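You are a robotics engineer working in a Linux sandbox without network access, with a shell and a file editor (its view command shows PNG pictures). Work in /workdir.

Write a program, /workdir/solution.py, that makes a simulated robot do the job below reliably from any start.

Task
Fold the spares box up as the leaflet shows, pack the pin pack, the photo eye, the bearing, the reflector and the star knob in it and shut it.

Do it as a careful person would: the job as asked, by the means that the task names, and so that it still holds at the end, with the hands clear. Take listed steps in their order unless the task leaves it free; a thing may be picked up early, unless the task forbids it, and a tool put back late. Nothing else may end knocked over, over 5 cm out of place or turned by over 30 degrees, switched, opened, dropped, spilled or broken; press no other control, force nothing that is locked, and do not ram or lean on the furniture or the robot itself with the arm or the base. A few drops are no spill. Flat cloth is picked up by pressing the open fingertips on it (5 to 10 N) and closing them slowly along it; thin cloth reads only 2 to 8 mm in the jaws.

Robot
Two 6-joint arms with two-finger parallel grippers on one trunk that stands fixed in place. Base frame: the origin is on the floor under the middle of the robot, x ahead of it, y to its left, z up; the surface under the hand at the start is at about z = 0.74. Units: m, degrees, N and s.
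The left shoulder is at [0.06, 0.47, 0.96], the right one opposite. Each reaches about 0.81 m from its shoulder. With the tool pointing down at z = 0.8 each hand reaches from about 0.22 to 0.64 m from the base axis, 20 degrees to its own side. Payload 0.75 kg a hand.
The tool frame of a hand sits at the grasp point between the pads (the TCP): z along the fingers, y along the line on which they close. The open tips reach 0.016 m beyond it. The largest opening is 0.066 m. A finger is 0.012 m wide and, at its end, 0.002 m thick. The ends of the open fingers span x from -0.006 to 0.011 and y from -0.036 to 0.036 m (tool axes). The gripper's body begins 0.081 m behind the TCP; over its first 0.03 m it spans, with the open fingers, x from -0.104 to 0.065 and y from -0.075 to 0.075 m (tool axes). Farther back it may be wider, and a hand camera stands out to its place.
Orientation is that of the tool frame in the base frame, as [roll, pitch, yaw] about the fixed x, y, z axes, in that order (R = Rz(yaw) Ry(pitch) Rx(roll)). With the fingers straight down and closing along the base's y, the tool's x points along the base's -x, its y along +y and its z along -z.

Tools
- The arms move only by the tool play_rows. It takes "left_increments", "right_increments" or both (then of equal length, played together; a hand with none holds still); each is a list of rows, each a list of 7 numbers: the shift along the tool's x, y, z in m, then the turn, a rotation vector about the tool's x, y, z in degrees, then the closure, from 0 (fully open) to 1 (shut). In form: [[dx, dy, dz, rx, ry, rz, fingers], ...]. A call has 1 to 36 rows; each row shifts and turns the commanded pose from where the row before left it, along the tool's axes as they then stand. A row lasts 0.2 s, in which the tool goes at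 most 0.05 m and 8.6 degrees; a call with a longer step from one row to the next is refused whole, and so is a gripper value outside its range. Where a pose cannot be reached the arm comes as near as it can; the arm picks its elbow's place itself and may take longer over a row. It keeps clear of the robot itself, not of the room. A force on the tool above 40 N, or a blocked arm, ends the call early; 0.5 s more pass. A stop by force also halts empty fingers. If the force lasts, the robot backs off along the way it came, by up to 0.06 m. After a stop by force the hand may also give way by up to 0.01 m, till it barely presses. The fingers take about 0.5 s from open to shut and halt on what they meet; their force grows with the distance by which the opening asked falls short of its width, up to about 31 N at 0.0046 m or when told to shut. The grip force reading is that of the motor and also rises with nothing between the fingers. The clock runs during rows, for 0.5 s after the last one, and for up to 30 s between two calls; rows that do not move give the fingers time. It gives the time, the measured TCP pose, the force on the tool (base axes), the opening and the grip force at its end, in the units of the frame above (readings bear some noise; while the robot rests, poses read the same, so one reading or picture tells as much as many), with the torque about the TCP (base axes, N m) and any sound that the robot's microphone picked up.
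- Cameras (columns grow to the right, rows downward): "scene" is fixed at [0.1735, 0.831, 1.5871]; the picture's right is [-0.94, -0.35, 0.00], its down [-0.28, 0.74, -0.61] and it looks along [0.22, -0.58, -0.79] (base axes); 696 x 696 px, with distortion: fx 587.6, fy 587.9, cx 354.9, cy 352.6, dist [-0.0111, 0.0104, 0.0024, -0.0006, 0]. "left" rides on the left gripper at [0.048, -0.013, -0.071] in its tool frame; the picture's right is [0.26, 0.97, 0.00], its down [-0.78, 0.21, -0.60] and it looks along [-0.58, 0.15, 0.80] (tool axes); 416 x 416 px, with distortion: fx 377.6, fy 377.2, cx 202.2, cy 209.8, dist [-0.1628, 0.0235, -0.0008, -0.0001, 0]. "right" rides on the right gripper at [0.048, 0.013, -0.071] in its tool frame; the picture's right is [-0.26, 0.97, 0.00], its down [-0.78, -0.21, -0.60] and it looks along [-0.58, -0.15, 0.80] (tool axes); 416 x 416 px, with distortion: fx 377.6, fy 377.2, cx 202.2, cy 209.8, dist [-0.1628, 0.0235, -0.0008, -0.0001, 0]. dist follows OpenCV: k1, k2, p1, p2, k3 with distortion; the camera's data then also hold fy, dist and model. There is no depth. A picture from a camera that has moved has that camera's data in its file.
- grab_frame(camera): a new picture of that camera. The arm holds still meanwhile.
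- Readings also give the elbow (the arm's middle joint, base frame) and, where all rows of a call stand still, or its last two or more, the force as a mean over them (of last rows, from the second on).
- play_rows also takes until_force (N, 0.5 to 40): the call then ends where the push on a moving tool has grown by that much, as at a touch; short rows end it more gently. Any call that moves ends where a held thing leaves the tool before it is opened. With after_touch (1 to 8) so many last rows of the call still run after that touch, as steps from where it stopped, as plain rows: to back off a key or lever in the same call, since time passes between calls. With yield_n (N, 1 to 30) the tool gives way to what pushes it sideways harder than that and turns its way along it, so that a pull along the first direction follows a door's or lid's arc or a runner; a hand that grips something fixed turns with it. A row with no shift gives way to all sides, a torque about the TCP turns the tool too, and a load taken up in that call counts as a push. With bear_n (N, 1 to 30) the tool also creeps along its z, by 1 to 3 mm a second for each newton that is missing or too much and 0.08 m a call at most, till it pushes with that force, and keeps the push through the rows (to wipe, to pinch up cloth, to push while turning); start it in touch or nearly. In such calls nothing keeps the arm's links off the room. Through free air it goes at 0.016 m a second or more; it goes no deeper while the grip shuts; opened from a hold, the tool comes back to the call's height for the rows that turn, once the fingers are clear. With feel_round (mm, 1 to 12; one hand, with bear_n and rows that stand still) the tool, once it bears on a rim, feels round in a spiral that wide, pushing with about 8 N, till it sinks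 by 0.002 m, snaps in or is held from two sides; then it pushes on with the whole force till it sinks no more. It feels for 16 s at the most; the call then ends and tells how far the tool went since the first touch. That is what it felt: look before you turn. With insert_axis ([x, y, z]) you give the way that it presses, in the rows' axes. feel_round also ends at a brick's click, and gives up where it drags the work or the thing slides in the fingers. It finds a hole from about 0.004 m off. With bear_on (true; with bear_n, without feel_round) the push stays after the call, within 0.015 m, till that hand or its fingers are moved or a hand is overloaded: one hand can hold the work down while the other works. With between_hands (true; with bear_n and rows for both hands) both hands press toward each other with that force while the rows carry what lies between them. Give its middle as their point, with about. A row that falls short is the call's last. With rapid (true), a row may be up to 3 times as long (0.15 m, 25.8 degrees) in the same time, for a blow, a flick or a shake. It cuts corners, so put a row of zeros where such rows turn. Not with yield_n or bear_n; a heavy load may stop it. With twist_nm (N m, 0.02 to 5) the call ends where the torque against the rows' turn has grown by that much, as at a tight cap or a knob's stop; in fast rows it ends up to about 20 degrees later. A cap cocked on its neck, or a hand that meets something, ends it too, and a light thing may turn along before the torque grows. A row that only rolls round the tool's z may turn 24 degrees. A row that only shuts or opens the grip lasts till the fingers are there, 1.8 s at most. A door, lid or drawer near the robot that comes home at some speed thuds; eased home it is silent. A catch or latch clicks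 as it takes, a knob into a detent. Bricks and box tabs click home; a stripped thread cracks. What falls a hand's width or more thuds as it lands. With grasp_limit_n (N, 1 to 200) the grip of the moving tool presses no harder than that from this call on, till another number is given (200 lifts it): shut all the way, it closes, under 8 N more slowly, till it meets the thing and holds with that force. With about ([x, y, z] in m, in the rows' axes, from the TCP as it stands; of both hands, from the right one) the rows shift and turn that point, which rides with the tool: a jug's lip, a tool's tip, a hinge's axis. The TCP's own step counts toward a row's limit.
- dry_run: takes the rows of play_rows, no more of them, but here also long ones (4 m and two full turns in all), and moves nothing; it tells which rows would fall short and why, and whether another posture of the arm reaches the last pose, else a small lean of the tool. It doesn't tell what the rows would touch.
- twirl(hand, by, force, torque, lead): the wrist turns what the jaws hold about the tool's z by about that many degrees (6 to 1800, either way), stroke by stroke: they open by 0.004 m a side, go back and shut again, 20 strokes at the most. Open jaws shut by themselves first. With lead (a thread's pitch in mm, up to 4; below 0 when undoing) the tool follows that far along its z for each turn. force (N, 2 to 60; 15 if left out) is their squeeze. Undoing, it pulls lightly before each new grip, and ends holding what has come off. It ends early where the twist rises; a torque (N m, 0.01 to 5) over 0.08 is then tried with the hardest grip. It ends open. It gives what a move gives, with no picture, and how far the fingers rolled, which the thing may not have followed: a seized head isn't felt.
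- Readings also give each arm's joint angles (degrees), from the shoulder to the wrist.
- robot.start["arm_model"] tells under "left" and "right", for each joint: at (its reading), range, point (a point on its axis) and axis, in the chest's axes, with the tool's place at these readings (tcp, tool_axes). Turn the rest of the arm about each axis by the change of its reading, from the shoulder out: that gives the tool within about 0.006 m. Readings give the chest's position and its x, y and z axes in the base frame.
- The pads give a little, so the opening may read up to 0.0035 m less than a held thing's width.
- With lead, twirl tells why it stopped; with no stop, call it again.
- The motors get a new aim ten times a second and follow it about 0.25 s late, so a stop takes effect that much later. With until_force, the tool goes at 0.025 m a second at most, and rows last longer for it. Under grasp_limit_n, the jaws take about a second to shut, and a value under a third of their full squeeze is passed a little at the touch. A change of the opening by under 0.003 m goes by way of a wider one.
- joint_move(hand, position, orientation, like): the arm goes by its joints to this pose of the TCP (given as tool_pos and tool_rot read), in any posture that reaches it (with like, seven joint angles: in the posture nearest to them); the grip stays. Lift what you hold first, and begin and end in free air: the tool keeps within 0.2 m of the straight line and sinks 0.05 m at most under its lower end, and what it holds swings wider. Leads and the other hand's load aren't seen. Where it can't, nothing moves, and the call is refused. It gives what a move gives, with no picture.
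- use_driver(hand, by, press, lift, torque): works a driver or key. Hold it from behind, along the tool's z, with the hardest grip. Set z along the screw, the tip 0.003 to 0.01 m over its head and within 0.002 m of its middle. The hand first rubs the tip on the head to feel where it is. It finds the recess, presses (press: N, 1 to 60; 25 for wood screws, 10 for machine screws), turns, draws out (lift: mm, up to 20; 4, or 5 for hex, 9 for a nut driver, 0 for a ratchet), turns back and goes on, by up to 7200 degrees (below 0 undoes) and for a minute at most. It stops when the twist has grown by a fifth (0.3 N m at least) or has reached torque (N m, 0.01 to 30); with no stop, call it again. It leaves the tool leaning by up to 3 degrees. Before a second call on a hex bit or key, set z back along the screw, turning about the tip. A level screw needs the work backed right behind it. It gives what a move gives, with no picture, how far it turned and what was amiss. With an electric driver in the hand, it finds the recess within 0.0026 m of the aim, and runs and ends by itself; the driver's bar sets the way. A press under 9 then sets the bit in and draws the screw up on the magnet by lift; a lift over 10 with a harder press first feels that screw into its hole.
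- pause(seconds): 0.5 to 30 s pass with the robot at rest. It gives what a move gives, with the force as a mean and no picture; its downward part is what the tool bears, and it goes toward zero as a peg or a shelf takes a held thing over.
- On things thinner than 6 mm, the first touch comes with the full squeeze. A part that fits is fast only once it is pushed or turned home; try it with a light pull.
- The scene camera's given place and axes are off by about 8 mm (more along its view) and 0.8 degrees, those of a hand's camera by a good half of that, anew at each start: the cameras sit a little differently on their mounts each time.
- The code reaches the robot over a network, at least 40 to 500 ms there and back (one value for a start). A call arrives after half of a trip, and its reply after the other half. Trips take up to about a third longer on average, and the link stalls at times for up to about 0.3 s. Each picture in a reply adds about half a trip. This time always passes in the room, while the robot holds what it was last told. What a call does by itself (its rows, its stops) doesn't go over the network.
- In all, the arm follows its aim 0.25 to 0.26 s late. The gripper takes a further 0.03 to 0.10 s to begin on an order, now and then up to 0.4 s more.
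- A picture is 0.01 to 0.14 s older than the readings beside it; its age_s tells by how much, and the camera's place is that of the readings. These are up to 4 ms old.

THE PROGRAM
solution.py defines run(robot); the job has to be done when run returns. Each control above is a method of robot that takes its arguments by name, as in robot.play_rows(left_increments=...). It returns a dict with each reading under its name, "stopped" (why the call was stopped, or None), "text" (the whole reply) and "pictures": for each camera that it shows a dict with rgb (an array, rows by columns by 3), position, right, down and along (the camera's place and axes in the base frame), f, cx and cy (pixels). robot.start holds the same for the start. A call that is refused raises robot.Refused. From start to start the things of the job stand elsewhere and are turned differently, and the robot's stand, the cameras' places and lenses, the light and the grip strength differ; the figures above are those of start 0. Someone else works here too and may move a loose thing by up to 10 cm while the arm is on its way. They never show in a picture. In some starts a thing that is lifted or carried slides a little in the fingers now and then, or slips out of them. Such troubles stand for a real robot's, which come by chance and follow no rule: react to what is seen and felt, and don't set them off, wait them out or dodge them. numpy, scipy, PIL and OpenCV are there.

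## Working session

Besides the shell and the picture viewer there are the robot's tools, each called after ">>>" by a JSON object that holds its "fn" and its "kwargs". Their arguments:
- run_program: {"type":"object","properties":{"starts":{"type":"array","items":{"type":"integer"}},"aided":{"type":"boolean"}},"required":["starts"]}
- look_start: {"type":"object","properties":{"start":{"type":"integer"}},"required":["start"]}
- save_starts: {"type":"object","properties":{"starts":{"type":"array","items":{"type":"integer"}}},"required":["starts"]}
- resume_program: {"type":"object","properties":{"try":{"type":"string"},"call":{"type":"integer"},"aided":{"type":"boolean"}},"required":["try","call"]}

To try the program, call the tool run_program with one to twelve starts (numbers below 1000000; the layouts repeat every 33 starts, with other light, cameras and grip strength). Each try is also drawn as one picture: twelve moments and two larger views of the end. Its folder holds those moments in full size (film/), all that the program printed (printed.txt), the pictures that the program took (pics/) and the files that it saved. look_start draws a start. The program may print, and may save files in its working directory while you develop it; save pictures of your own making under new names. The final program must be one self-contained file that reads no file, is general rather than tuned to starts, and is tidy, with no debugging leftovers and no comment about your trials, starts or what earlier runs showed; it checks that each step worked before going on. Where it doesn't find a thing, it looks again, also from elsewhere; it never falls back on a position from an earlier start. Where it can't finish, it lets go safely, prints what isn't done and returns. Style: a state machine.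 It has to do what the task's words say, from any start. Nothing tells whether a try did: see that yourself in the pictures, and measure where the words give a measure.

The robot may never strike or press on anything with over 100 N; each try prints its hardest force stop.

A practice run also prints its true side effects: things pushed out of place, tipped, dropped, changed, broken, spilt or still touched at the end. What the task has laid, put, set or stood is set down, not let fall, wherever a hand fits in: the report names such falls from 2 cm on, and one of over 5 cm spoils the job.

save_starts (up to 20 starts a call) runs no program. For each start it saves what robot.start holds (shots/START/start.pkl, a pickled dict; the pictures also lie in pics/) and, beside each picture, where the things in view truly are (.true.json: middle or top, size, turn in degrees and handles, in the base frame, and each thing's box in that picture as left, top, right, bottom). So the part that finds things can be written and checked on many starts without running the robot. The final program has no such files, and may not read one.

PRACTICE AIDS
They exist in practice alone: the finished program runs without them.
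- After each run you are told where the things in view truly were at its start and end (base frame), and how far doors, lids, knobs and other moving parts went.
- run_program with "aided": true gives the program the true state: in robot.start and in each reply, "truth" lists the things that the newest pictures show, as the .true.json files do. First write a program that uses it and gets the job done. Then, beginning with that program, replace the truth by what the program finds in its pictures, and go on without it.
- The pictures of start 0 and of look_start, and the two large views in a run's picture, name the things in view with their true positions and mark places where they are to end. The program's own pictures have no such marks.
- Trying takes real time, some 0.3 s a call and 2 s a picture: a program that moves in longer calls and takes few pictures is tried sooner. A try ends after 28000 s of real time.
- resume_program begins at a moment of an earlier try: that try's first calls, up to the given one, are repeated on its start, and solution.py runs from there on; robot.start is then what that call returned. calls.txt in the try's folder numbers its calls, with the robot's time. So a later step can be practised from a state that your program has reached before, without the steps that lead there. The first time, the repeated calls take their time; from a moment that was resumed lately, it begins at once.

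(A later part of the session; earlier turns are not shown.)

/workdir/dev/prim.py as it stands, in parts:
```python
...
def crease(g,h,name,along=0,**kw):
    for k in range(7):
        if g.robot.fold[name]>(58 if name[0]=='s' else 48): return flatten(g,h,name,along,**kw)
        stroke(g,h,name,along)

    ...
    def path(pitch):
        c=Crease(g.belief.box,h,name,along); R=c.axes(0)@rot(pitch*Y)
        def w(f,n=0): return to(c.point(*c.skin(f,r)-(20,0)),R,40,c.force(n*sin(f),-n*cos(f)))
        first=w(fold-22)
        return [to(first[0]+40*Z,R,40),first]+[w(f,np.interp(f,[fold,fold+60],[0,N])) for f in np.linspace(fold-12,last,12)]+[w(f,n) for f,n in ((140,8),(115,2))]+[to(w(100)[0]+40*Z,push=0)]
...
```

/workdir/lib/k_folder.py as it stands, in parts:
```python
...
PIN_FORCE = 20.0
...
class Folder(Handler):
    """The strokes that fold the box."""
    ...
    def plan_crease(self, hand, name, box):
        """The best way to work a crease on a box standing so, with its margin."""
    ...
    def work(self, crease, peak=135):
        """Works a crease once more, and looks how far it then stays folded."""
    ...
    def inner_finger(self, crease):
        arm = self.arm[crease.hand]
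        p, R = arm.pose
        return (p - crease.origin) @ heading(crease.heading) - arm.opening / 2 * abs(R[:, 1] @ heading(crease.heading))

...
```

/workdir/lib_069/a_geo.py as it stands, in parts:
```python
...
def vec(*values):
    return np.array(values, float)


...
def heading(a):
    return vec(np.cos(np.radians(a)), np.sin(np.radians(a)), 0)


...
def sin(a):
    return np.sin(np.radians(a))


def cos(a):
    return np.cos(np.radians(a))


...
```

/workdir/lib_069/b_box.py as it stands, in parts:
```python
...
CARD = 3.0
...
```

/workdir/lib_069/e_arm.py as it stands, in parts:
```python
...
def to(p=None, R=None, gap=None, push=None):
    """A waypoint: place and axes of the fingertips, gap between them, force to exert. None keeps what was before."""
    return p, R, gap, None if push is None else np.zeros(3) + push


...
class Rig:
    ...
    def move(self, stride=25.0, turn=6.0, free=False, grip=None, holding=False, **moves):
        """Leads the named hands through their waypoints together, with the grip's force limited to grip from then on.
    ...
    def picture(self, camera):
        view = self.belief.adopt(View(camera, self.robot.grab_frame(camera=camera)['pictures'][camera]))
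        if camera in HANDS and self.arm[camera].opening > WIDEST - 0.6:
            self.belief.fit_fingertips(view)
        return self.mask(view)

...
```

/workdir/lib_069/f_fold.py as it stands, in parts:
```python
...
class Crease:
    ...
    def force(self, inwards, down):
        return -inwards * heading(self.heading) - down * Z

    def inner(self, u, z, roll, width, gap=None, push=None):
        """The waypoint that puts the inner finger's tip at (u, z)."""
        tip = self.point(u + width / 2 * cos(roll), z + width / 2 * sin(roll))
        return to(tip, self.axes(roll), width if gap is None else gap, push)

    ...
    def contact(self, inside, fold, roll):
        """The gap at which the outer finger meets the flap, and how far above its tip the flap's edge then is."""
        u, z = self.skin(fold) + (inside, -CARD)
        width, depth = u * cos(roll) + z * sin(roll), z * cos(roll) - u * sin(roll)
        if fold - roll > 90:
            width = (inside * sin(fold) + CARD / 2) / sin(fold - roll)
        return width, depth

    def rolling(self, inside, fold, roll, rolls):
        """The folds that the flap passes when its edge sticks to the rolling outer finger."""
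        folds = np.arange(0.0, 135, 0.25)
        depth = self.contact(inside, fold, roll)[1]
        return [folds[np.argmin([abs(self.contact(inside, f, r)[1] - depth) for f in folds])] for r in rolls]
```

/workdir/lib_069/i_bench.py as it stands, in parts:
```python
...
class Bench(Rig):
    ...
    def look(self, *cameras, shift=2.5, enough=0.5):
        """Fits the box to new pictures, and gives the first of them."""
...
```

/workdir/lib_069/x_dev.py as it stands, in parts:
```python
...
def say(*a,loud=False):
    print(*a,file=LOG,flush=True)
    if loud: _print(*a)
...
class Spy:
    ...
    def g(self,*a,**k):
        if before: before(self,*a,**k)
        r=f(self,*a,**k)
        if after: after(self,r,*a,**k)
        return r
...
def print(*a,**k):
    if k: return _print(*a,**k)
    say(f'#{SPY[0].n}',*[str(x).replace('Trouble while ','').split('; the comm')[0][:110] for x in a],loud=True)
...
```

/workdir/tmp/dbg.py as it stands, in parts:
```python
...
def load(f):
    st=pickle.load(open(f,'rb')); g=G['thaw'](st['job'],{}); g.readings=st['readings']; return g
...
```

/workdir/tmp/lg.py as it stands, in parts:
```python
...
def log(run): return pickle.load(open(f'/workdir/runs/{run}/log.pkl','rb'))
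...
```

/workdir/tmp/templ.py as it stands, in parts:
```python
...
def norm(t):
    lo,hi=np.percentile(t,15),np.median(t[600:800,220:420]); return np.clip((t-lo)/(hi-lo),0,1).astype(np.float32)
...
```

```bash
cd /workdir; cat lib/h_parts.py | head -130; cat mk; cat dev/v4.py; cat dev/e93.py; cat tmp/fresh.py
```

```text
# ---------------------------------------------------------------- the spare parts

WHITE, PRINT, BLUE, YELLOW, RED = (215, 215, 210), (165, 165, 162), (45, 80, 160), (205, 170, 25), (185, 30, 30)
ORANGE, STEEL, BLACK, BRASS = (175, 75, 55), (125, 125, 125), (55, 55, 55), (200, 160, 75)


def oblong(first, last, width):
    return np.array([(first, -width / 2, 0), (last, -width / 2, 0), (last, width / 2, 0), (first, width / 2, 0)], float)


def circle(diameter):
    return np.array([diameter / 2 * heading(a) for a in range(0, 360, 15)])


def traits(rgb):
    """Brightness, redness and yellowness, in a measure that the strength of the light only shifts."""
    red, green, blue = np.moveaxis(np.log(np.asarray(rgb, np.float32) + 20), -1, 0)
    return np.stack([(red + green + blue) / 3, red - green, 0.6 * (green - blue)], -1)


def dull_glare(picture, tint, radius):
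    """Glare pales a glossy colour but keeps its hue: each patch of that hue gets its full colour back, over glare and print."""
    redness, yellowness = picture[..., 0] - picture[..., 1], picture[..., 1] - picture[..., 2]
    strength = {YELLOW: np.minimum(yellowness - redness - 28, redness + 12), BLUE: -yellowness - 14,
                RED: np.minimum(redness - 20, redness - 4.5 * yellowness)}[tint]
    weight, light = (cv2.morphologyEx(np.clip(image, 0, 1), cv2.MORPH_CLOSE, disc(radius))[..., None]
                     for image in (strength / 10, picture.max(2) / max(tint)))
    picture += weight * (light * tint - picture)


def lighten_card(picture, tan):
    """Makes all card equally light, so that its shaded corners do not pass for something black."""
    weight = np.clip((tan - 0.07) / 0.05, 0, 1)
    picture *= 1 + (weight * np.maximum(130 / (picture.mean(2) + 1) - 1, 0))[..., None]


class Part:
    """A part: its outline, its looks (layers of outline, foot, top and colour), how it is gripped and where it goes.

    It is gripped across its own y axis. period is the turn after which it looks the same, 0 for a round part.
    While it lies in the box, packed holds its place and heading in the box's axes. Once fallen, it may lie on its side.
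    """

    def __init__(self, name, outline, height, period, width, level, berth, tint, layers):
        self.name, self.outline, self.height, self.period = name, outline, height, period
        self.width, self.level, self.berth, self.tint, self.layers = width, level, berth, tint, layers
        self.p, self.yaw, self.packed, self.fallen = None, 0.0, None, False
        self.enough = {BLACK: 0.65, ORANGE: 0.5}.get(tint, 0.58)
        length, breadth = outline[:, :2].max(0)
        self.block = np.array([(-length, -breadth, level - height), (length, breadth, level)])

    def points(self, p=None, yaw=None):
        """Points round the part's top."""
        p, yaw = (self.p, self.yaw) if p is None else (p, yaw)
        ring = np.concatenate([corner + np.arange(0, length, 12)[:, None] * along
                               for corner, along, length, _ in zip(*sides_of(self.outline[:, :2]))])
        return p + np.c_[ring, np.full(len(ring), self.height)] @ rot(yaw * Z).T

    def sketch(self, view, p, yaw, window, ground):
        """How the part would look on a raster, and the cells that it and a margin round it cover."""
        picture = np.zeros(window.points.shape, np.float32) + ground
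        covered = np.zeros(window.points.shape[:2], np.float32)
        for outline, foot, top, colour in self.layers:
            flat = p + outline @ rot(yaw * Z).T
            for solid, shade in ((np.r_[flat + foot * Z, flat + top * Z], 0.62), (flat + top * Z, 1.0)):
                cells = window.shadow(view, [solid])
                picture[cells > 0] = shade * vec(*colour)
                covered = np.maximum(covered, cells)
        return picture, cv2.dilate(covered, disc(int(7 / window.step)))

    def match(self, view, p, reach, step, yaws, allowed=None):
        """The likeness (up to 1), place and heading of the best match within reach of p."""
        level = p[2] + self.layers[-1][2]
        area, window = around(p, reach, step, level), around(p, np.abs(self.outline).max() + 22, step, level)
        rim = len(window.points) // 2 * step
        whole = Raster(area.low - rim, area.points[-1, -1, :2] + rim, step, level)
        picture = whole.of(view, view.soft)
        seen = picture.any(2) & (whole.of(view, view.arms) < 0.5)
        if seen.sum() < 100:
            return 0.0, p, self.yaw
        if self.tint == BLACK:
            lighten_card(picture, whole.of(view, view.tan))
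        picture[~seen] = ground = np.median(picture[seen], 0)
        if self.tint in (YELLOW, RED, BLUE):
            dull_glare(picture, self.tint, int(5 / step))
        picture = traits(picture) - traits(ground)
        energy, open_cells = (picture ** 2).sum(2), 1 if allowed is None else allowed(area.points)
        hue = (traits(self.tint) - traits(ground)) * np.float32((1, 0, 0) if self.tint == BLACK else (0, 1, 1))
        tint = picture @ (hue / (hue @ hue))
        found = []
        for yaw in yaws:
            drawn, mask = self.sketch(view, p, yaw, window, ground)
            sketch = traits(cv2.GaussianBlur(drawn, (0, 0), 0.8))
            sketch = (sketch - sketch[mask > 0].mean(0)) * mask[..., None]
            sums = [cv2.matchTemplate(image, mask, cv2.TM_CCORR) for image in (energy, *cv2.split(picture))]
            spread = np.maximum(sums[0] - sum(s ** 2 for s in sums[1:]) / mask.sum(), 0.35 * (sketch ** 2).sum())
            likeness = cv2.matchTemplate(picture, sketch, cv2.TM_CCORR) / np.sqrt(spread * (sketch ** 2).sum())
            tinted = cv2.erode((np.abs(drawn - self.tint).sum(2) < 60).astype(np.float32), disc(int(1.5 / step)))
            likeness *= np.clip(cv2.matchTemplate(tint, tinted, cv2.TM_CCORR) / max(tinted.sum(), 1) / 0.4, 0, 1)
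            found.append((*peak_of(likeness * open_cells, area), yaw))
        likeness, place, yaw = max(found, key=lambda f: f[0])
        return likeness, place + p[2] * Z, yaw

    def find(self, view, p, reach, allowed=None):
        """A coarse search, then a fine one. A part with a coloured end is also tried swung round about that end."""
        _, p, yaw = self.match(view, p, reach, 2.5, np.arange(0, max(self.period, 1), 15), allowed)
        guesses = [(p, yaw)] + [(p + 2 * self.layers[-1][0].mean(0) @ rot(yaw * Z).T, yaw + 180)] * (self.period == 360)
        return max((self.match(view, p, 6, 1.0, yaw + np.arange(-10, 11, 2) if self.period else [0.0]) for p, yaw in guesses),
                   key=lambda found: found[0])


def spare_parts():
    """The parts, in the order in which they are packed. Berths are in the box's axes, with each part along its y."""
    return [
        Part('pin pack', oblong(-45, 45, 28), 22, 360, 28, 6, (-48, 0), BLUE,
             [(oblong(-45, 45, 28), 0, 22, WHITE), (oblong(-28, 41, 12), 22, 22, PRINT), (oblong(-45, -32, 28), 22, 22, BLUE)]),
        Part('photo eye', oblong(-35, 35, 30), 20, 180, 30, 6, (-6, -22), YELLOW, [(oblong(-23, 23, 30), 0, 20, YELLOW)]),
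        Part('bearing', circle(40), 17, 0, 40, 4, (41, -30), ORANGE,
             [(circle(40), 0, 17, STEEL), (circle(35), 17, 17, ORANGE), (circle(23), 17, 17, STEEL), (circle(17), 17, 17, BLACK)]),
        Part('reflector', oblong(-25, 25, 36), 16, 180, 36, 5, (43, 27), RED,
             [(oblong(-25, 25, 36), 0, 15, WHITE), (oblong(-22, 22, 30), 16, 16, RED)]),
        Part('star knob', circle(40), 24, 0, 36, 3, (-4, 37), BLACK,
             [(circle(37), 0, 12, BLACK), (circle(18), 12, 24, BLACK), (circle(11), 24, 24, BRASS)]),
    ]
#!/bin/bash
# mk [-s STOPSTATE] [-r NNN_startS/ck_N] [-e dev/eX.py] | mk final
cd /workdir
if [ "$1" = final ]; then cat lib/[a-w]_*.py > solution.py; python -c "import ast;ast.parse(open('solution.py').read())"; exit; fi
S=None; R=; E=/dev/null
while getopts "s:r:e:" o; do case $o in s) S="'$OPTARG'";; r) R=$OPTARG;; e) E=$OPTARG;; esac; done
cat lib/[a-w]_*.py lib/x_dev.py $E > solution.py; echo "STOP=$S" >> solution.py
if [ -n "$R" ]; then echo "RESUME='$(for r in ${R//,/ }; do base64 -w0 runs/$r.pkl; echo -n ' '; done)'" >> solution.py; else echo "RESUME=None" >> solution.py; fi
python -c "import ast;ast.parse(open('solution.py').read())"

MOST_TROUBLES=10
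SKIP=set()
for k,v in {'roll_front':7,'crease_lid':32,'fold_back_ears':6,'raise_back':6,'pack':20,'shut':3,'fold_front_ears':14}.items(): Job.STATES[k]=(Job.STATES[k][0],v)

def after_stroke(g,r,crease,inside,roll,peak):
    arm=g.arm[crease.hand]; g.picture(crease.hand)
    say(crease.name,V,f"u {g.inner_finger(crease):.1f} open {arm.opening:.1f} sq {arm.squeeze:.1f} true {g.robot.fold[crease.name]:.1f}",loud=True)
spy_on(Folder,'stroke',after=after_stroke)
VS=eval(open('/workdir/tmp/vs.txt').read())
V={}
def main(g):
    import os
    global FRESH_STANCE
    k=0
    while os.path.exists(f'/tmp/var_{k}'): k+=1
    open(f'/tmp/var_{k}','w')
    for name,v in VS[k]:
        V.clear(); V.update(v); FRESH_STANCE=v['inside']
        for t in range(2):
            m,c=g.plan_crease('left',name,g.box)
            if m>0 and name not in g.lifted: g.work(c)
"""fresh strokes: per run the outcomes"""
exec(open('/workdir/tmp/lg.py').read())
import re
for d in sorted(sum((glob.glob(f'/workdir/runs/{r}_start*') for r in sys.argv[1:]),[])):
    if not os.path.exists(d+'/calls.pkl'): continue
    C=pickle.load(open(d+'/calls.pkl','rb')); byn={c['n']:c for c in C}
    works=[(int(m[1]),m[2],int(m[3])) for m in re.finditer(r' #(\d+) work ([a-z+-]+) (-?\d+) ',open(d+'/log.txt').read())]
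    out=[]
    for k,(n,name,f) in enumerate(works):
        if f: continue
        end=works[k+1][0] if k+1<len(works) else 10**6
        st=[c for c in C if n<c['n']<=end and c['who'][1]=='stroke' or n<c['n']<=end and c['who'][0]=='stroke']
        if len(st)<3: continue
        h='right' if name=='inner' else 'left'
        out.append((name,st[2]['r'][h+'_finger_force']>2,st[0]['r'][h+'_finger_force'],st[0]['r'][h+'_opening']*1000))
    s=''; last=None
    for name,ok,sq,op in out:
        if name!=last: s+=f' {name}({sq:.0f},{op:.0f}):'; last=name
        s+='Y' if ok else '.'
    print(os.path.basename(d),s)
```

```bash
cd /workdir; cp lib_069/k_folder.py lib/k_folder.py; ls dev | tail -12; cat dev/e91.py; cat tmp/vs.txt; for r in 075 076 077 078; do ls -d runs/${r}*; cut -c1-420 runs/${r}_start85/printed.txt | head -8; done
```

```text
e8.py
e9.py
e90.py
e91.py
e92.py
e93.py
kin.py
prim.py
v1.py
v2.py
v3.py
v4.py

def var_stroke(self, crease, inside, roll, peak):
    hand, fold = crease.hand, crease.fold
    end = roll + 27 * crease.length / 63
    rolls = np.linspace(roll, end, 6)[1:]
    width, grip = crease.contact(inside, fold, roll)[0], V.get('grip',12.5)
    gap = crease.contact(inside, crease.rolling(inside, fold, roll, rolls)[-1], end)[0] - 10
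    arm=self.arm[hand]
    def rep(t):
        p,R=arm.pose; h=heading(crease.heading)
        r=np.degrees(np.arcsin(R[:,2]@h))
        say(t,f"roll {r:.1f} inner {self.inner_finger(crease):.1f} z {p[2]-arm.opening/2*sin(r):.1f} open {arm.opening:.1f} sq {arm.squeeze:.1f} T {arm.torque@heading(crease.heading+90):.2f}",f"true {self.robot.fold[crease.name]:.1f}",loud=True)
    rep('pre')
    roll-=V.get('d',0)+V.get('k',0)*(arm.torque@heading(crease.heading+90)-0.2)
    self.move(**{hand: [crease.inner(-inside, CARD, roll, width, gap), to(), to()]}, grip=V.get('first',grip))
    rep('grip')
    inside += np.clip(self.arm[hand].opening + 1.5 - width, -3, 3)
    if V.get('seat'):
        self.move(**{hand: [crease.inner(-inside, CARD, roll-V['seat'], arm.opening, gap), to()]}, grip=V.get('first',grip)); rep('seat')
        if 'first' in V: self.move(**{hand: [to(), to()]}, grip=grip); rep('regrip')
    path = [crease.inner(-inside, CARD, r, crease.contact(inside, f, r)[0] - 1.5, gap, crease.force(min(V.get('inw',3), V.get('inw',3)*(r + 3) / 12), PIN_FORCE))
                    for f, r in zip(crease.rolling(inside, fold, roll, rolls), rolls)]
    self.move(**{hand: path}, turn=4.6, grip=grip)
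    self.picture('left'); rep('end')
    self.wait(1)
    if arm.squeeze>2: self.lifted.add(crease.name)
Folder.stroke=var_stroke
VS=eval(open('/workdir/tmp/vs.txt').read())
V={}
def main(g):
    import os
    k=0
    while os.path.exists(f'/tmp/var_{k}'): k+=1
    open(f'/tmp/var_{k}','w')
    for v in VS[k]:
        V.clear(); V.update(v); say(v,loud=True)
        g.work(g.plan_crease('left','side-',g.box)[1])
        if 'side-' in g.lifted: break
[[(n,dict(inside=i)) for n in ('side-','side+','wing+','flap')] for i in (9,6)]
runs/075_start85
{'d': 0.5, 'k': 0.4}
pre roll -2.2 inner -18.0 z 2.9 open 65.6 sq 0.7 T 0.78 true 0.1
grip roll -2.6 inner -15.9 z 2.8 open 59.2 sq 11.9 T 0.24 true 0.1
end roll 16.3 inner -15.0 z 3.2 open 50.8 sq 0.0 T 0.49 true 0.1
{'d': 0.5, 'k': 0.4}
pre roll -2.3 inner -18.4 z 2.8 open 66.0 sq 0.1 T 0.17 true 0.1
grip roll -2.3 inner -17.2 z 2.9 open 61.2 sq 12.1 T 0.61 true 0.1
end roll 16.3 inner -16.0 z 3.6 open 51.2 sq 0.0 T 0.48 true 0.1
runs/076_start85
side- {'grip': 20} f1.3 r-2.2 d3.7 u-15.1 q13 | f3.7 r-0.5 d3.7 u-15.0 q12 | f6.0 r1.3 d3.6 u-14.8 q12 | f8.6 r3.2 d3.9 u-14.5 q12 | f11.1 r5.2 d3.6 u-14.8 q11 | f13.4 r7.0 d3.4 u-14.6 q11 | f16.0 r8.9 d3.5 u-14.5 q11 | f18.4 r10.8 d3.5 u-14.4 q10 | f20.7 r12.6 d3.2 u-14.5 q9 | f23.1 r14.5 d3.2 u-14.6 q9 | f25.6 r16.4 d3.0 u-14.4 q9
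side+ {'grip': 20} f0.9 r-2.2 d3.3 u-14.0 q13 | f2.8 r-0.8 d3.4 u-13.8 q13 | f5.2 r1.0 d3.4 u-14.0 q12 | f8.0 r3.2 d3.4 u-13.8 q12 | f10.5 r5.1 d3.1 u-14.0 q12 | f12.8 r6.9 d3.1 u-14.0 q11 | f15.2 r8.8 d3.1 u-13.8 q10 | f0.7 r10.6 d-9.1 u-13.7 q0
wing+ {'grip': 20} f0.7 r-2.4 d2.6 u-23.8 q14 | f2.7 r-1.2 d2.8 u-23.6 q14 | f5.6 r0.5 d2.7 u-23.8 q14 | f8.0 r2.2 d2.4 u-23.7 q12 | f10.4 r3.4 d2.7 u-23.5 q12 | f12.1 r4.9 d2.4 u-23.7 q12 | f0.2 r6.2 d-5.9 u-23.1 q0
END #130 t=171 real 128s cpu 3s fold_sides {'survey': 1, 'calibrate': 2, 'make_room': 1, 'fold_sides': 2}
runs/077_start85
side- {'grip': 8} f0.0 r-2.3 d2.7 u-17.4 q8 | f2.4 r-0.6 d2.9 u-17.5 q8 | f5.3 r1.4 d2.9 u-17.2 q8 | f7.7 r3.3 d2.7 u-17.2 q7 | f10.2 r5.0 d2.7 u-17.1 q7 | f12.4 r6.8 d2.7 u-17.1 q6 | f0.1 r8.8 d-8.1 u-16.5 q0
side+ {'grip': 8} f0.1 r-2.5 d2.7 u-17.2 q8 | f2.5 r-0.8 d3.0 u-17.3 q7 | f4.8 r0.9 d2.6 u-17.1 q8 | f7.8 r3.1 d2.6 u-17.1 q7 | f10.2 r4.8 d2.6 u-17.0 q7 | f12.7 r6.7 d2.8 u-16.8 q7 | f0.1 r8.6 d-8.5 u-17.0 q0
wing+ {'grip': 8} f0.9 r-2.2 d2.7 u-25.8 q7 | f3.6 r-0.7 d2.8 u-25.9 q8 | f5.6 r0.5 d2.8 u-25.9 q8 | f8.7 r2.2 d3.0 u-25.9 q7 | f11.0 r3.6 d2.8 u-25.7 q7 | f0.5 r4.9 d-4.6 u-25.6 q0
END #116 t=160 real 125s cpu 3s fold_sides {'survey': 1, 'calibrate': 2, 'make_room': 1, 'fold_sides': 2}
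runs/078_start85
side- {'inside': 9} u -7.9 open 40.8 sq 0.0 true 0.1
side- {'inside': 9} u -9.2 open 40.4 sq 0.0 true 0.1
side+ {'inside': 9} u -7.7 open 40.8 sq 0.1 true 0.1
side+ {'inside': 9} u -6.6 open 40.4 sq 0.0 true 0.3
wing+ {'inside': 9} u -7.7 open 32.4 sq 0.0 true 0.5
wing+ {'inside': 9} u -9.3 open 32.8 sq 0.0 true 0.8
END #142 t=228 real 219s cpu 5s fold_sides {'survey': 1, 'calibrate': 2, 'make_room': 1, 'fold_sides': 2}
```

```bash
cd /workdir; python tmp/fresh.py 067 068 069; sed -n 1,158p lib/a_geo.py | grep -n "def \|^[A-Z_]* *=\|^import\|^from" 
```

```text
067_start35  side-(14,63):Y side+(16,61):.Y inner(10,62):. wing-(10,60):.....Y wing+(10,61):Y flap(10,62):Y
067_start36  side-(12,62):.Y side+(19,61):Y inner(16,59):Y wing-(12,62):Y wing+(12,62):.Y flap(12,62):Y
067_start37  side-(10,62):.Y side+(10,61):Y inner(10,63):Y wing-(10,61):.Y wing+(9,65):Y flap(10,63):Y
067_start39  side+(11,62):Y side-(12,62):.Y inner(19,62):Y wing-(13,62):Y wing+(11,62):Y flap(15,62):.Y
067_start40  side-(12,63):Y side+(12,62):Y
067_start41  side-(11,61):..Y side+(11,62):Y inner(17,58):Y wing-(11,61):.Y wing+(13,63):Y flap(14,62):Y
067_start42  side-(19,62):.Y side+(9,63):..Y inner(3,54):..Y wing-(13,59):.Y wing+(10,63):Y flap(18,62):Y
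067_start43  side-(19,62):Y side+(17,60):.Y
067_start44  side+(15,62):..Y side-(10,62):.Y inner(18,60):Y
067_start45  side+(19,62):.Y side-(11,61):Y inner(15,64):Y wing-(14,60):.Y wing+(22,60):Y flap(19,62):Y
067_start46  side-(20,59):.Y side+(19,63):.Y inner(14,64):.Y wing-(12,63):Y wing+(12,65):Y flap(12,62):Y
067_start47  side-(19,60):.Y side+(19,63):.Y inner(10,64):Y wing-(15,60):Y wing+(10,61):Y flap(16,63):Y
068_start51  side-(10,63):.Y side+(10,61):.Y inner(10,62):Y wing-(11,61):Y wing+(11,60):Y flap(11,62):Y
068_start52  side-(9,61):.Y side+(10,62):Y inner(10,62):Y wing-(10,60):Y wing+(10,64):Y flap(10,63):Y
068_start54  side-(10,61):.Y side+(10,63):..Y inner(10,63):Y wing-(9,63):..Y wing+(10,62):Y flap(10,62):Y
068_start55  side-(13,65):Y side+(13,65):Y inner(11,60):Y wing-(11,60):.Y wing+(10,63):Y flap(10,62):Y
068_start56  side-(10,63):.Y side+(10,62):Y inner(10,62):Y wing-(10,64):Y wing+(10,62):Y flap(10,62):Y
068_start57  side+(11,60):Y side-(11,62):.Y inner(11,63):Y wing-(11,61):Y wing+(11,62):Y flap(11,62):Y
068_start60  side-(11,62):Y side+(11,63):.Y inner(11,62):Y wing-(11,64):.....Y wing+(11,62):Y flap(11,62):Y
068_start61  side+(10,62):......Y side-(10,62):Y inner(10,62):Y wing-(10,62):.Y wing+(10,63):Y flap(10,62):Y
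068_start64  side-(10,60):.Y side+(10,62):YYY inner(10,63):Y wing-(10,61):.Y wing+(10,62):.Y flap(10,62):Y
068_start70  side-(12,62):Y side+(12,61):Y inner(12,63):Y wing-(12,61):Y wing+(11,60):.Y flap(11,62):Y
068_start74  side-(12,60):.Y side+(12,62):Y inner(12,63):Y wing-(12,62):Y wing+(12,65):Y flap(11,63):Y
068_start79  side-(10,61):Y side+(10,62):Y inner(10,61):Y wing-(9,63):Y wing+(10,63):Y flap(10,61):Y
069_start66  side+(10,62):Y side-(10,64):Y inner(10,63):Y wing-(9,62):Y wing+(10,60):Y flap(10,62):Y
069_start67  side-(10,61):....Y side+(10,62):.Y inner(10,64):Y wing-(10,61):.Y wing+(10,62):Y flap(9,64):Y
069_start68  side+(10,62):Y side-(10,60):..Y inner(10,63):Y wing-(10,61):.Y wing+(10,62):Y flap(10,62):Y
069_start69  side-(10,61):Y side+(9,62):Y inner(10,62):Y wing-(10,62):.Y wing+(10,63):Y flap(10,63):Y
069_start71  side-(12,59):Y side+(12,61):Y inner(12,62):Y wing-(13,61):Y wing+(12,61):Y flap(12,61):Y
069_start72  side+(11,62):Y side-(11,61):Y inner(11,64):Y wing-(11,62):Y wing+(11,64):Y
069_start73  side-(11,61):Y side+(12,64):Y inner(11,62):Y wing-(11,62):Y wing+(11,63):Y flap(10,61):Y
069_start75  side-(10,61):.Y side+(10,62):.Y inner(10,62):Y wing-(10,64):.Y wing+(10,62):Y flap(10,63):Y
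069_start76  side-(9,62):Y side+(10,61):.Y inner(10,61):Y wing-(10,62):.Y wing+(10,62):Y flap(10,60):..Y
069_start77  side+(10,62):Y side-(10,62):Y inner(10,62):Y wing-(10,62):.Y wing+(10,61):Y flap(9,62):Y
069_start78  side+(10,60):.Y side-(10,62):Y inner(10,62):Y wing-(10,60):Y wing+(10,63):Y flap(10,62):Y
069_start85  side-(11,61):.........................Y side+(12,61):..............
1:import copy
2:import re
3:from collections import Counter, namedtuple
4:from itertools import product
6:import cv2
7:import numpy as np
8:from scipy.spatial.transform import Rotation
11:TABLE_HEIGHT = 740.0
17:def vec(*values):
21:def unit(v):
25:def rot(v):
30:def rotvec(R):
34:def heading(a):
38:def bearing(v):
42:def wrap(a, period=360):
46:def sin(a):
50:def cos(a):
54:def from_metres(p):
58:def to_metres(p):
62:def tool(yaw, lean=0, towards=0):
69:HANDS = ('left', 'right')
70:OTHER = {'left': 'right', 'right': 'left'}
71:MIRROR = {'left': -1, 'right': 1}
72:SHOULDER = {'left': vec(60, 470, 220), 'right': vec(60, -470, 220)}
77:def chain(hand, q):
91:def forward(hand, q):
95:def jacobian(hand, q):
101:def inverse(hand, p, R):
116:def room(hand, p, R):
124:def stoop(hand, p, R):
130:CORNERS = np.array(list(product((0, 1), repeat=3)))
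133:def hand_blocks(gap):
141:def block_corners(blocks, p, R):
145:def distance_to_line(points, start, end):
151:def clearance(hand, p, R, blocks, cloud):
```

```bash
cd /workdir; cat > dev/e94.py <<'EOF'

def slow_stroke(self, crease, inside, roll, peak):
    hand, fold = crease.hand, crease.fold
    end = roll + 27 * crease.length / 63
    rolls = np.linspace(roll, end, V.get('n',10)+1)[1:]
    width, grip = crease.contact(inside, fold, roll)[0], V.get('grip',12.5)
    gap = crease.contact(inside, crease.rolling(inside, fold, roll, rolls)[-1], end)[0] - 10
    arm=self.arm[hand]; out=[]
    def rep():
        self.picture('left')
        p,R=arm.pose; h=heading(crease.heading)
        r=np.degrees(np.arcsin(R[:,2]@h)); u=self.inner_finger(crease); f=self.robot.fold[crease.name]; z=p[2]-arm.opening/2*sin(r)
        tip=vec(u+(arm.opening+1.5)*cos(r),z+(arm.opening+1.5)*sin(r)-1.5)
        depth=1.5-(tip@vec(-sin(f),cos(f)))
        out.append(f"f{f:.1f} d{depth:.1f} u{u:.0f} q{arm.squeeze:.0f} F{np.linalg.norm(self.readings[hand+'_contact_force']):.0f}")
    self.move(**{hand: [crease.inner(-inside, CARD, roll, width, gap), to(), to()]}, grip=grip)
    rep()
    if V.get('seat'):
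        self.move(**{hand: [crease.inner(-inside, CARD, roll-V['seat'], arm.opening, gap), to(), to()]}, grip=grip); rep()
    inside += np.clip(self.arm[hand].opening + 1.5 - width, -V.get('clip',3), 3)
    inw=V.get('inw',3)
    for k,(f, r) in enumerate(zip(crease.rolling(inside, fold, roll, rolls), rolls)):
        self.move(**{hand: [crease.inner(-inside, CARD, r, crease.contact(inside, f, r)[0] - 1.5, gap, crease.force(min(inw, inw*(r + 3) / V.get('ramp',12)), PIN_FORCE))]},grip=grip)
        if k in (3,5,7,9) or arm.squeeze<2: rep()
        if arm.squeeze<2: break
    say(crease.name,V,' | '.join(out),loud=True)
Folder.stroke=slow_stroke
VS=eval(open('/workdir/tmp/vs.txt').read())
V={}
def main(g):
    import os
    global PIN_FORCE
    k=0
    while os.path.exists(f'/tmp/var_{k}'): k+=1
    open(f'/tmp/var_{k}','w')
    for name,v in VS[k]:
        V.clear(); V.update(v); PIN_FORCE=v.get('pin',20)
        m,c=g.plan_crease('left',name,g.box)
        if m>0: g.work(c)
EOF
cat > tmp/vs.txt <<'EOF'
[[(n,v) for n in ('side-','side+','wing+','wing-','flap')] for v in (dict(grip=25,pin=26,inw=3),dict(grip=25,pin=20,inw=6,ramp=6),dict(grip=25,pin=20,seat=2,clip=10))]
EOF
rm -f /tmp/var_*; ./mk -r 069_start85/ck_36 -e dev/e94.py
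```

```text
(no output)
```

>>> {"fn": "resume_program", "kwargs": {"try": "069_start85", "call": 36, "aided": true}}

```text
start 85: the program ran to its end; ended at 171 s after 84 calls; force stops 0; side effects: none; picture: runs/079_start85/film.png
truly, at the start (base frame, m): spares box middle [0.475, 0.309, 0.741], turned 49.0 degrees; pin pack middle [0.308, -0.049, 0.751], turned 70.0 degrees; spares box inside top [0.474, 0.31, 0.743], turned 49.0 degrees; photo eye middle [0.418, -0.16, 0.75], turned 166.0 degrees; bearing middle [0.4, 0.001, 0.748], turned 81.0 degrees; reflector middle [0.498, -0.082, 0.748], turned 93.0 degrees; star knob middle [0.578, -0.026, 0.752], turned 65.0 degrees; spares box left side middle [0.404, 0.226, 0.741], turned to 0.0 degrees (shut 90.0, open 0.0); spares box left back ear middle [0.328, 0.292, 0.741], turned to 0.0 degrees (shut 90.0, open 0.0); spares box left front ear middle [0.484, 0.159, 0.741], turned to -0.0 degrees (shut 90.0, open 0.0); spares box left lid wing middle [0.258, 0.364, 0.741], turned to 0.0 degrees (shut 90.0, open 0.0); spares box back wall middle [0.398, 0.375, 0.741], turned to -0.0 degrees (shut 90.0, open 0.0); spares box front wall middle [0.553, 0.243, 0.741], turned to -0.0 degrees (shut 90.0, open 0.0); spares box wall top middle [0.572, 0.226, 0.741], turned to -0.0 degrees (shut 90.0, open 0.0); spares box lid middle [0.324, 0.438, 0.741], turned to -0.0 degrees (shut 90.0, open 0.0); spares box inner wall middle [0.592, 0.21, 0.741], turned to 0.0 degrees (shut 90.0, open 0.0)
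truly, at the end (base frame, m): spares box middle [0.469, 0.304, 0.742], turned 49.0 degrees; pin pack middle [0.308, -0.049, 0.751], turned 70.0 degrees; spares box inside top [0.467, 0.305, 0.743], turned 49.0 degrees; photo eye middle [0.418, -0.16, 0.75], turned 166.0 degrees; bearing middle [0.4, 0.001, 0.748], turned 81.0 degrees; reflector middle [0.498, -0.082, 0.748], turned 93.0 degrees; star knob middle [0.578, -0.026, 0.752], turned 65.0 degrees; spares box right lid wing middle [0.381, 0.51, 0.744], turned to 8.7 degrees (shut 90.0, open 0.0); spares box right back ear middle [0.463, 0.452, 0.745], turned to 0.1 degrees (shut 90.0, open 0.0); spares box lid middle [0.318, 0.433, 0.741], turned to 0.2 degrees (shut 90.0, open 0.0); spares box back wall middle [0.392, 0.37, 0.742], turned to -0.3 degrees (shut 90.0, open 0.0); spares box lid flap middle [0.249, 0.493, 0.742], turned to 0.4 degrees (shut 90.0, open 0.0); spares box right side middle [0.54, 0.387, 0.745], turned to 8.4 degrees (shut 90.0, open 0.0); spares box left lid wing middle [0.252, 0.36, 0.742], turned to 0.0 degrees (shut 90.0, open 0.0); spares box left back ear middle [0.321, 0.287, 0.742], turned to 0.2 degrees (shut 90.0, open 0.0); spares box left side middle [0.398, 0.221, 0.742], turned to 0.2 degrees (shut 90.0, open 0.0)
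truly, parts that move: spares box left side turns from 90 (shut) to 0 (open) degrees: 0 at the start, 0 to 14.9 on the way, 0.2 at the end; spares box left back ear turns from 90 (shut) to 0 (open) degrees: 0 at the start, 0 to 0.2 on the way, 0.2 at the end; spares box left front ear turns from 90 (shut) to 0 (open) degrees: -0 at the start, -0 to -0 on the way, 0 at the end; spares box left lid wing turns from 90 (shut) to 0 (open) degrees: 0 at the start, 0 to 0 on the way, 0 at the end; spares box back wall turns from 90 (shut) to 0 (open) degrees: -0 at the start, -0.4 to 0.2 on the way, -0.3 at the end; spares box front wall turns from 90 (shut) to 0 (open) degrees: -0 at the start, -0 to 1.1 on the way, 0.9 at the end; spares box wall top turns from 90 (shut) to 0 (open) degrees: -0 at the start, -0 to -0 on the way, -0 at the end; spares box lid turns from 90 (shut) to 0 (open) degrees: -0 at the start, -0.1 to 0.4 on the way, 0.2 at the end
side- {'grip': 25, 'pin': 26, 'inw': 3} f0.1 d3.0 u-15 q19 F26 | f9.8 d3.1 u-15 q18 F25 | f14.9 d2.8 u-15 q17 F26 | f0.1 d-9.1 u-14 q0 F24
side+ {'grip': 25, 'pin': 26, 'inw': 3} f0.3 d3.0 u-15 q18 F28 | f10.0 d3.4 u-15 q16 F34 | f15.4 d3.6 u-15 q16 F32 | f20.6 d3.4 u-15 q16 F30 | f25.8 d3.6 u-14 q12 F32
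wing+ {'grip': 25, 'pin': 26, 'inw': 3} f0.3 d2.6 u-26 q21 F26 | f10.9 d2.8 u-26 q21 F28 | f16.3 d3.0 u-26 q21 F27 | f21.8 d3.0 u-25 q20 F30 | f26.7 d3.0 u-25 q18 F29
END #120 t=170 real 142s cpu 3s fold_sides {'survey': 1, 'calibrate': 2, 'make_room': 1, 'fold_sides': 2}
```

>>> {"fn": "resume_program", "kwargs": {"try": "069_start85", "call": 36, "aided": true}}

```text
start 85: the program ran to its end; ended at 170 s after 84 calls; force stops 0; side effects: none; picture: runs/080_start85/film.png
truly, at the start (base frame, m): spares box middle [0.475, 0.309, 0.741], turned 49.0 degrees; pin pack middle [0.308, -0.049, 0.751], turned 70.0 degrees; spares box inside top [0.474, 0.31, 0.743], turned 49.0 degrees; photo eye middle [0.418, -0.16, 0.75], turned 166.0 degrees; bearing middle [0.4, 0.001, 0.748], turned 81.0 degrees; reflector middle [0.498, -0.082, 0.748], turned 93.0 degrees; star knob middle [0.578, -0.026, 0.752], turned 65.0 degrees; spares box left side middle [0.404, 0.226, 0.741], turned to 0.0 degrees (shut 90.0, open 0.0); spares box left back ear middle [0.328, 0.292, 0.741], turned to 0.0 degrees (shut 90.0, open 0.0); spares box left front ear middle [0.484, 0.159, 0.741], turned to -0.0 degrees (shut 90.0, open 0.0); spares box left lid wing middle [0.258, 0.364, 0.741], turned to 0.0 degrees (shut 90.0, open 0.0); spares box back wall middle [0.398, 0.375, 0.741], turned to -0.0 degrees (shut 90.0, open 0.0); spares box front wall middle [0.553, 0.243, 0.741], turned to -0.0 degrees (shut 90.0, open 0.0); spares box wall top middle [0.572, 0.226, 0.741], turned to -0.0 degrees (shut 90.0, open 0.0); spares box lid middle [0.324, 0.438, 0.741], turned to -0.0 degrees (shut 90.0, open 0.0); spares box inner wall middle [0.592, 0.21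, 0.741], turned to 0.0 degrees (shut 90.0, open 0.0)
truly, at the end (base frame, m): spares box middle [0.471, 0.305, 0.742], turned 49.0 degrees; pin pack middle [0.308, -0.049, 0.751], turned 70.0 degrees; spares box inside top [0.47, 0.306, 0.743], turned 49.0 degrees; photo eye middle [0.418, -0.16, 0.75], turned 166.0 degrees; bearing middle [0.4, 0.001, 0.748], turned 81.0 degrees; reflector middle [0.498, -0.082, 0.748], turned 93.0 degrees; star knob middle [0.578, -0.026, 0.752], turned 65.0 degrees; spares box right lid wing middle [0.385, 0.512, 0.744], turned to 8.6 degrees (shut 90.0, open 0.0); spares box right back ear middle [0.467, 0.454, 0.743], turned to 0.5 degrees (shut 90.0, open 0.0); spares box lid middle [0.322, 0.436, 0.741], turned to 0.1 degrees (shut 90.0, open 0.0); spares box back wall middle [0.395, 0.372, 0.742], turned to -0.1 degrees (shut 90.0, open 0.0); spares box lid flap middle [0.253, 0.497, 0.742], turned to 0.2 degrees (shut 90.0, open 0.0); spares box right side middle [0.543, 0.387, 0.742], turned to 1.9 degrees (shut 90.0, open 0.0); spares box left lid wing middle [0.255, 0.363, 0.742], turned to 0.0 degrees (shut 90.0, open 0.0); spares box left back ear middle [0.323, 0.29, 0.745], turned to 0.1 degrees (shut 90.0, open 0.0); spares box left side middle [0.399, 0.223, 0.745], turned to 7.8 degrees (shut 90.0, open 0.0)
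truly, parts that move: spares box left side turns from 90 (shut) to 0 (open) degrees: 0 at the start, 0 to 25.2 on the way, 7.8 at the end; spares box left back ear turns from 90 (shut) to 0 (open) degrees: 0 at the start, 0 to 0.1 on the way, 0.1 at the end; spares box left front ear turns from 90 (shut) to 0 (open) degrees: -0 at the start, -0 to -0 on the way, 0 at the end; spares box left lid wing turns from 90 (shut) to 0 (open) degrees: 0 at the start, 0 to 0 on the way, 0 at the end; spares box back wall turns from 90 (shut) to 0 (open) degrees: -0 at the start, -0.2 to 0.2 on the way, -0.1 at the end; spares box front wall turns from 90 (shut) to 0 (open) degrees: -0 at the start, -0 to 0.2 on the way, 0.2 at the end; spares box wall top turns from 90 (shut) to 0 (open) degrees: -0 at the start, -0 to -0 on the way, -0 at the end; spares box lid turns from 90 (shut) to 0 (open) degrees: -0 at the start, -0 to 0.1 on the way, 0.1 at the end
side- {'grip': 25, 'pin': 20, 'inw': 6, 'ramp': 6} f0.8 d3.1 u-15 q16 F20 | f10.2 d3.0 u-15 q15 F20 | f15.3 d3.0 u-15 q14 F20 | f20.3 d2.6 u-16 q12 F23 | f25.2 d2.6 u-15 q11 F22
side+ {'grip': 25, 'pin': 20, 'inw': 6, 'ramp': 6} f0.7 d2.8 u-13 q13 F24 | f10.1 d2.9 u-13 q12 F26 | f15.2 d3.3 u-13 q11 F27 | f1.9 d-9.9 u-13 q0 F27
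wing+ {'grip': 25, 'pin': 20, 'inw': 6, 'ramp': 6} f1.3 d2.7 u-23 q16 F23 | f11.1 d2.9 u-23 q14 F28 | f16.5 d3.0 u-23 q14 F27 | f21.0 d2.8 u-23 q12 F26 | f26.1 d2.7 u-23 q11 F27
END #120 t=169 real 142s cpu 3s fold_sides {'survey': 1, 'calibrate': 2, 'make_room': 1, 'fold_sides': 2}
```

>>> {"fn": "resume_program", "kwargs": {"try": "069_start85", "call": 36, "aided": true}}

```text
start 85: the program ran to its end; ended at 153 s after 66 calls; force stops 0; side effects: none; picture: runs/081_start85/film.png
truly, at the start (base frame, m): spares box middle [0.475, 0.309, 0.741], turned 49.0 degrees; pin pack middle [0.308, -0.049, 0.751], turned 70.0 degrees; spares box inside top [0.474, 0.31, 0.743], turned 49.0 degrees; photo eye middle [0.418, -0.16, 0.75], turned 166.0 degrees; bearing middle [0.4, 0.001, 0.748], turned 81.0 degrees; reflector middle [0.498, -0.082, 0.748], turned 93.0 degrees; star knob middle [0.578, -0.026, 0.752], turned 65.0 degrees; spares box left side middle [0.404, 0.226, 0.741], turned to 0.0 degrees (shut 90.0, open 0.0); spares box left back ear middle [0.328, 0.292, 0.741], turned to 0.0 degrees (shut 90.0, open 0.0); spares box left front ear middle [0.484, 0.159, 0.741], turned to -0.0 degrees (shut 90.0, open 0.0); spares box left lid wing middle [0.258, 0.364, 0.741], turned to 0.0 degrees (shut 90.0, open 0.0); spares box back wall middle [0.398, 0.375, 0.741], turned to -0.0 degrees (shut 90.0, open 0.0); spares box front wall middle [0.553, 0.243, 0.741], turned to -0.0 degrees (shut 90.0, open 0.0); spares box wall top middle [0.572, 0.226, 0.741], turned to -0.0 degrees (shut 90.0, open 0.0); spares box lid middle [0.324, 0.438, 0.741], turned to -0.0 degrees (shut 90.0, open 0.0); spares box inner wall middle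 [0.592, 0.21, 0.741], turned to 0.0 degrees (shut 90.0, open 0.0)
truly, at the end (base frame, m): spares box middle [0.47, 0.309, 0.742], turned 50.0 degrees; pin pack middle [0.308, -0.049, 0.751], turned 70.0 degrees; spares box inside top [0.468, 0.31, 0.743], turned 50.0 degrees; photo eye middle [0.418, -0.16, 0.75], turned 166.0 degrees; bearing middle [0.4, 0.001, 0.748], turned 81.0 degrees; reflector middle [0.498, -0.082, 0.748], turned 93.0 degrees; star knob middle [0.578, -0.026, 0.752], turned 65.0 degrees; spares box right lid wing middle [0.381, 0.515, 0.742], turned to 0.7 degrees (shut 90.0, open 0.0); spares box right back ear middle [0.463, 0.457, 0.742], turned to 0.3 degrees (shut 90.0, open 0.0); spares box lid middle [0.319, 0.437, 0.741], turned to 0.1 degrees (shut 90.0, open 0.0); spares box lid flap middle [0.249, 0.497, 0.742], turned to 0.3 degrees (shut 90.0, open 0.0); spares box back wall middle [0.392, 0.375, 0.742], turned to -0.1 degrees (shut 90.0, open 0.0); spares box left lid wing middle [0.252, 0.364, 0.742], turned to 0.1 degrees (shut 90.0, open 0.0); spares box right side middle [0.54, 0.392, 0.742], turned to 1.1 degrees (shut 90.0, open 0.0); spares box left back ear middle [0.322, 0.291, 0.742], turned to 0.2 degrees (shut 90.0, open 0.0); spares box left side middle [0.399, 0.226, 0.742], turned to 0.5 degrees (shut 90.0, open 0.0)
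truly, parts that move: spares box left side turns from 90 (shut) to 0 (open) degrees: 0 at the start, 0 to 0.5 on the way, 0.5 at the end; spares box left back ear turns from 90 (shut) to 0 (open) degrees: 0 at the start, 0 to 0.2 on the way, 0.2 at the end; spares box left front ear turns from 90 (shut) to 0 (open) degrees: -0 at the start, -0 to -0 on the way, 0 at the end; spares box left lid wing turns from 90 (shut) to 0 (open) degrees: 0 at the start, 0 to 0.1 on the way, 0.1 at the end; spares box back wall turns from 90 (shut) to 0 (open) degrees: -0 at the start, -0.1 to 0.1 on the way, -0.1 at the end; spares box front wall turns from 90 (shut) to 0 (open) degrees: -0 at the start, -0 to 0.3 on the way, 0.3 at the end; spares box wall top turns from 90 (shut) to 0 (open) degrees: -0 at the start, -0 to -0 on the way, -0 at the end; spares box lid turns from 90 (shut) to 0 (open) degrees: -0 at the start, -0 to 0.1 on the way, 0.1 at the end
side- {'grip': 25, 'pin': 20, 'seat': 2, 'clip': 10} f0.5 d3.1 u-17 q17 F20 | f0.5 d3.5 u-9 q1 F24 | f0.5 d1.1 u-8 q0 F20
side+ {'grip': 25, 'pin': 20, 'seat': 2, 'clip': 10} f0.5 d3.2 u-15 q17 F22 | f0.1 d2.9 u-10 q3 F18 | f1.1 d-1.3 u-9 q0 F23
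wing+ {'grip': 25, 'pin': 20, 'seat': 2, 'clip': 10} f1.0 d2.8 u-22 q12 F22 | f0.2 d2.4 u-20 q8 F18 | f10.3 d2.6 u-20 q6 F23 | f0.7 d-4.3 u-20 q0 F25
END #102 t=152 real 91s cpu 2s fold_sides {'survey': 1, 'calibrate': 2, 'make_room': 1, 'fold_sides': 2}
```

```bash
cd /workdir; cat > tmp/flat.py <<'EOF'
"""true and believed fold after each flatten"""
exec(open('/workdir/tmp/lg.py').read())
import re
for d in sorted(sum((glob.glob(f'/workdir/runs/{r}_start*') for r in sys.argv[1:]),[])):
    if not os.path.exists(d+'/calls.pkl'): continue
    C=pickle.load(open(d+'/calls.pkl','rb')); L=pickle.load(open(d+'/log.pkl','rb')); txt=open(d+'/log.txt').read()
    works=[(int(m[1]),m[2],int(m[3])) for m in re.finditer(r' #(\d+) work ([a-z+-]+) (-?\d+) ',txt)]
    s=''; last=None
    for k,(n,name,f) in enumerate(works):
        end=works[k+1][0] if k+1<len(works) else 10**6
        fl=[c for c in C if n<c['n']<=end and 'flatten' in c['who'][:2]]
        if not fl: continue
        after=[l for l in L if l['n']>fl[-1]['n']][:2]
        if len(after)<2: continue
        m=re.search(rf"#{after[1]['n']} look.*->{re.escape(name)}=(\d+)",txt)
        if name!=last: s+=f' {name}:'; last=name
        s+=f" {after[1]['fold'][name]:.0f}/{m[1] if m else '?'}"
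    print(os.path.basename(d)[4:],s[:260])
EOF
python tmp/flat.py 068 069
```

```text
start51  side-: 92/93 side+: 89/86 wing-: 97/95 wing+: 98/97
start52  side-: 92/90 side+: 88/88 wing-: 98/84 100/91 wing+: 98/92
start54  side-: 90/90 side+: 89/85 wing-: 98/96 wing+: 99/95
start55  side-: 76/74 78/76 85/83 87/84 87/86 92/91 side+: 78/75 90/87 wing-: 95/94 wing+: 97/91
start56  side-: 91/91 side+: 90/86 wing-: 98/97 wing+: 97/96
start57  side+: 89/86 side-: 92/91 wing-: 98/96 wing+: 97/94
start60  side-: 75/76 79/79 84/84 90/89 side+: 74/72 77/77 91/89 wing-: 98/97 wing+: 98/95
start61  side+: 84/81 90/87 side-: 89/88 wing-: 96/95 wing+: 96/93
start64  side-: 92/90 side+: 90/87 wing-: 97/95 wing+: 96/92
start70  side-: 91/90 side+: 89/86 wing-: 96/94 wing+: 74/71 98/95
start74  side-: 91/88 side+: 76/73 90/87 wing-: 98/96 wing+: 99/91
start79  side-: 83/82 87/86 side+: 75/71 89/88 side-: 87/86 wing-: 96/95 wing+: 99/95
start66  side+: 92/91 side-: 90/87 wing-: 96/94 wing+: 97/94
start67  side-: 76/73 87/85 89/86 side+: 74/71 90/88 wing-: 98/96 wing+: 97/92
start68  side+: 90/87 side-: 86/? 94/? wing-: 97/95 wing+: 98/94
start69  side-: 90/90 side+: 89/85 wing-: 96/83 99/83 100/84 100/84 100/99 wing+: 98/94
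start71  side-: 84/84 93/93 side+: 90/87 wing-: 95/94 wing+: 96/92
start72  side+: 88/84 92/89 side-: 92/88 wing-: 99/86 99/86 99/85 100/86 100/86 101/86 101/86 101/86 101/86 101/85 101/85 101/86 101/85 101/85 101/86 101/86 101/86 101/85 101/86 101/86 101/86 101/86 101/86 101/86 101/86 101/99
start73  side-: 92/89 side+: 88/85 89/86 wing-: 97/95 wing+: 95/92
start75  side-: 92/89 side+: 90/87 wing-: 98/85 101/100 wing+: 98/92
start76  side-: 90/88 side+: 92/92 wing-: 93/92 wing+: 97/92
start77  side+: 91/88 side-: 92/92 wing-: 97/95 wing+: 98/94
start78  side+: 90/86 side-: 93/88 wing-: 98/83 101/83 101/99 wing+: 97/92
start85  side-: 77/75 87/84
```

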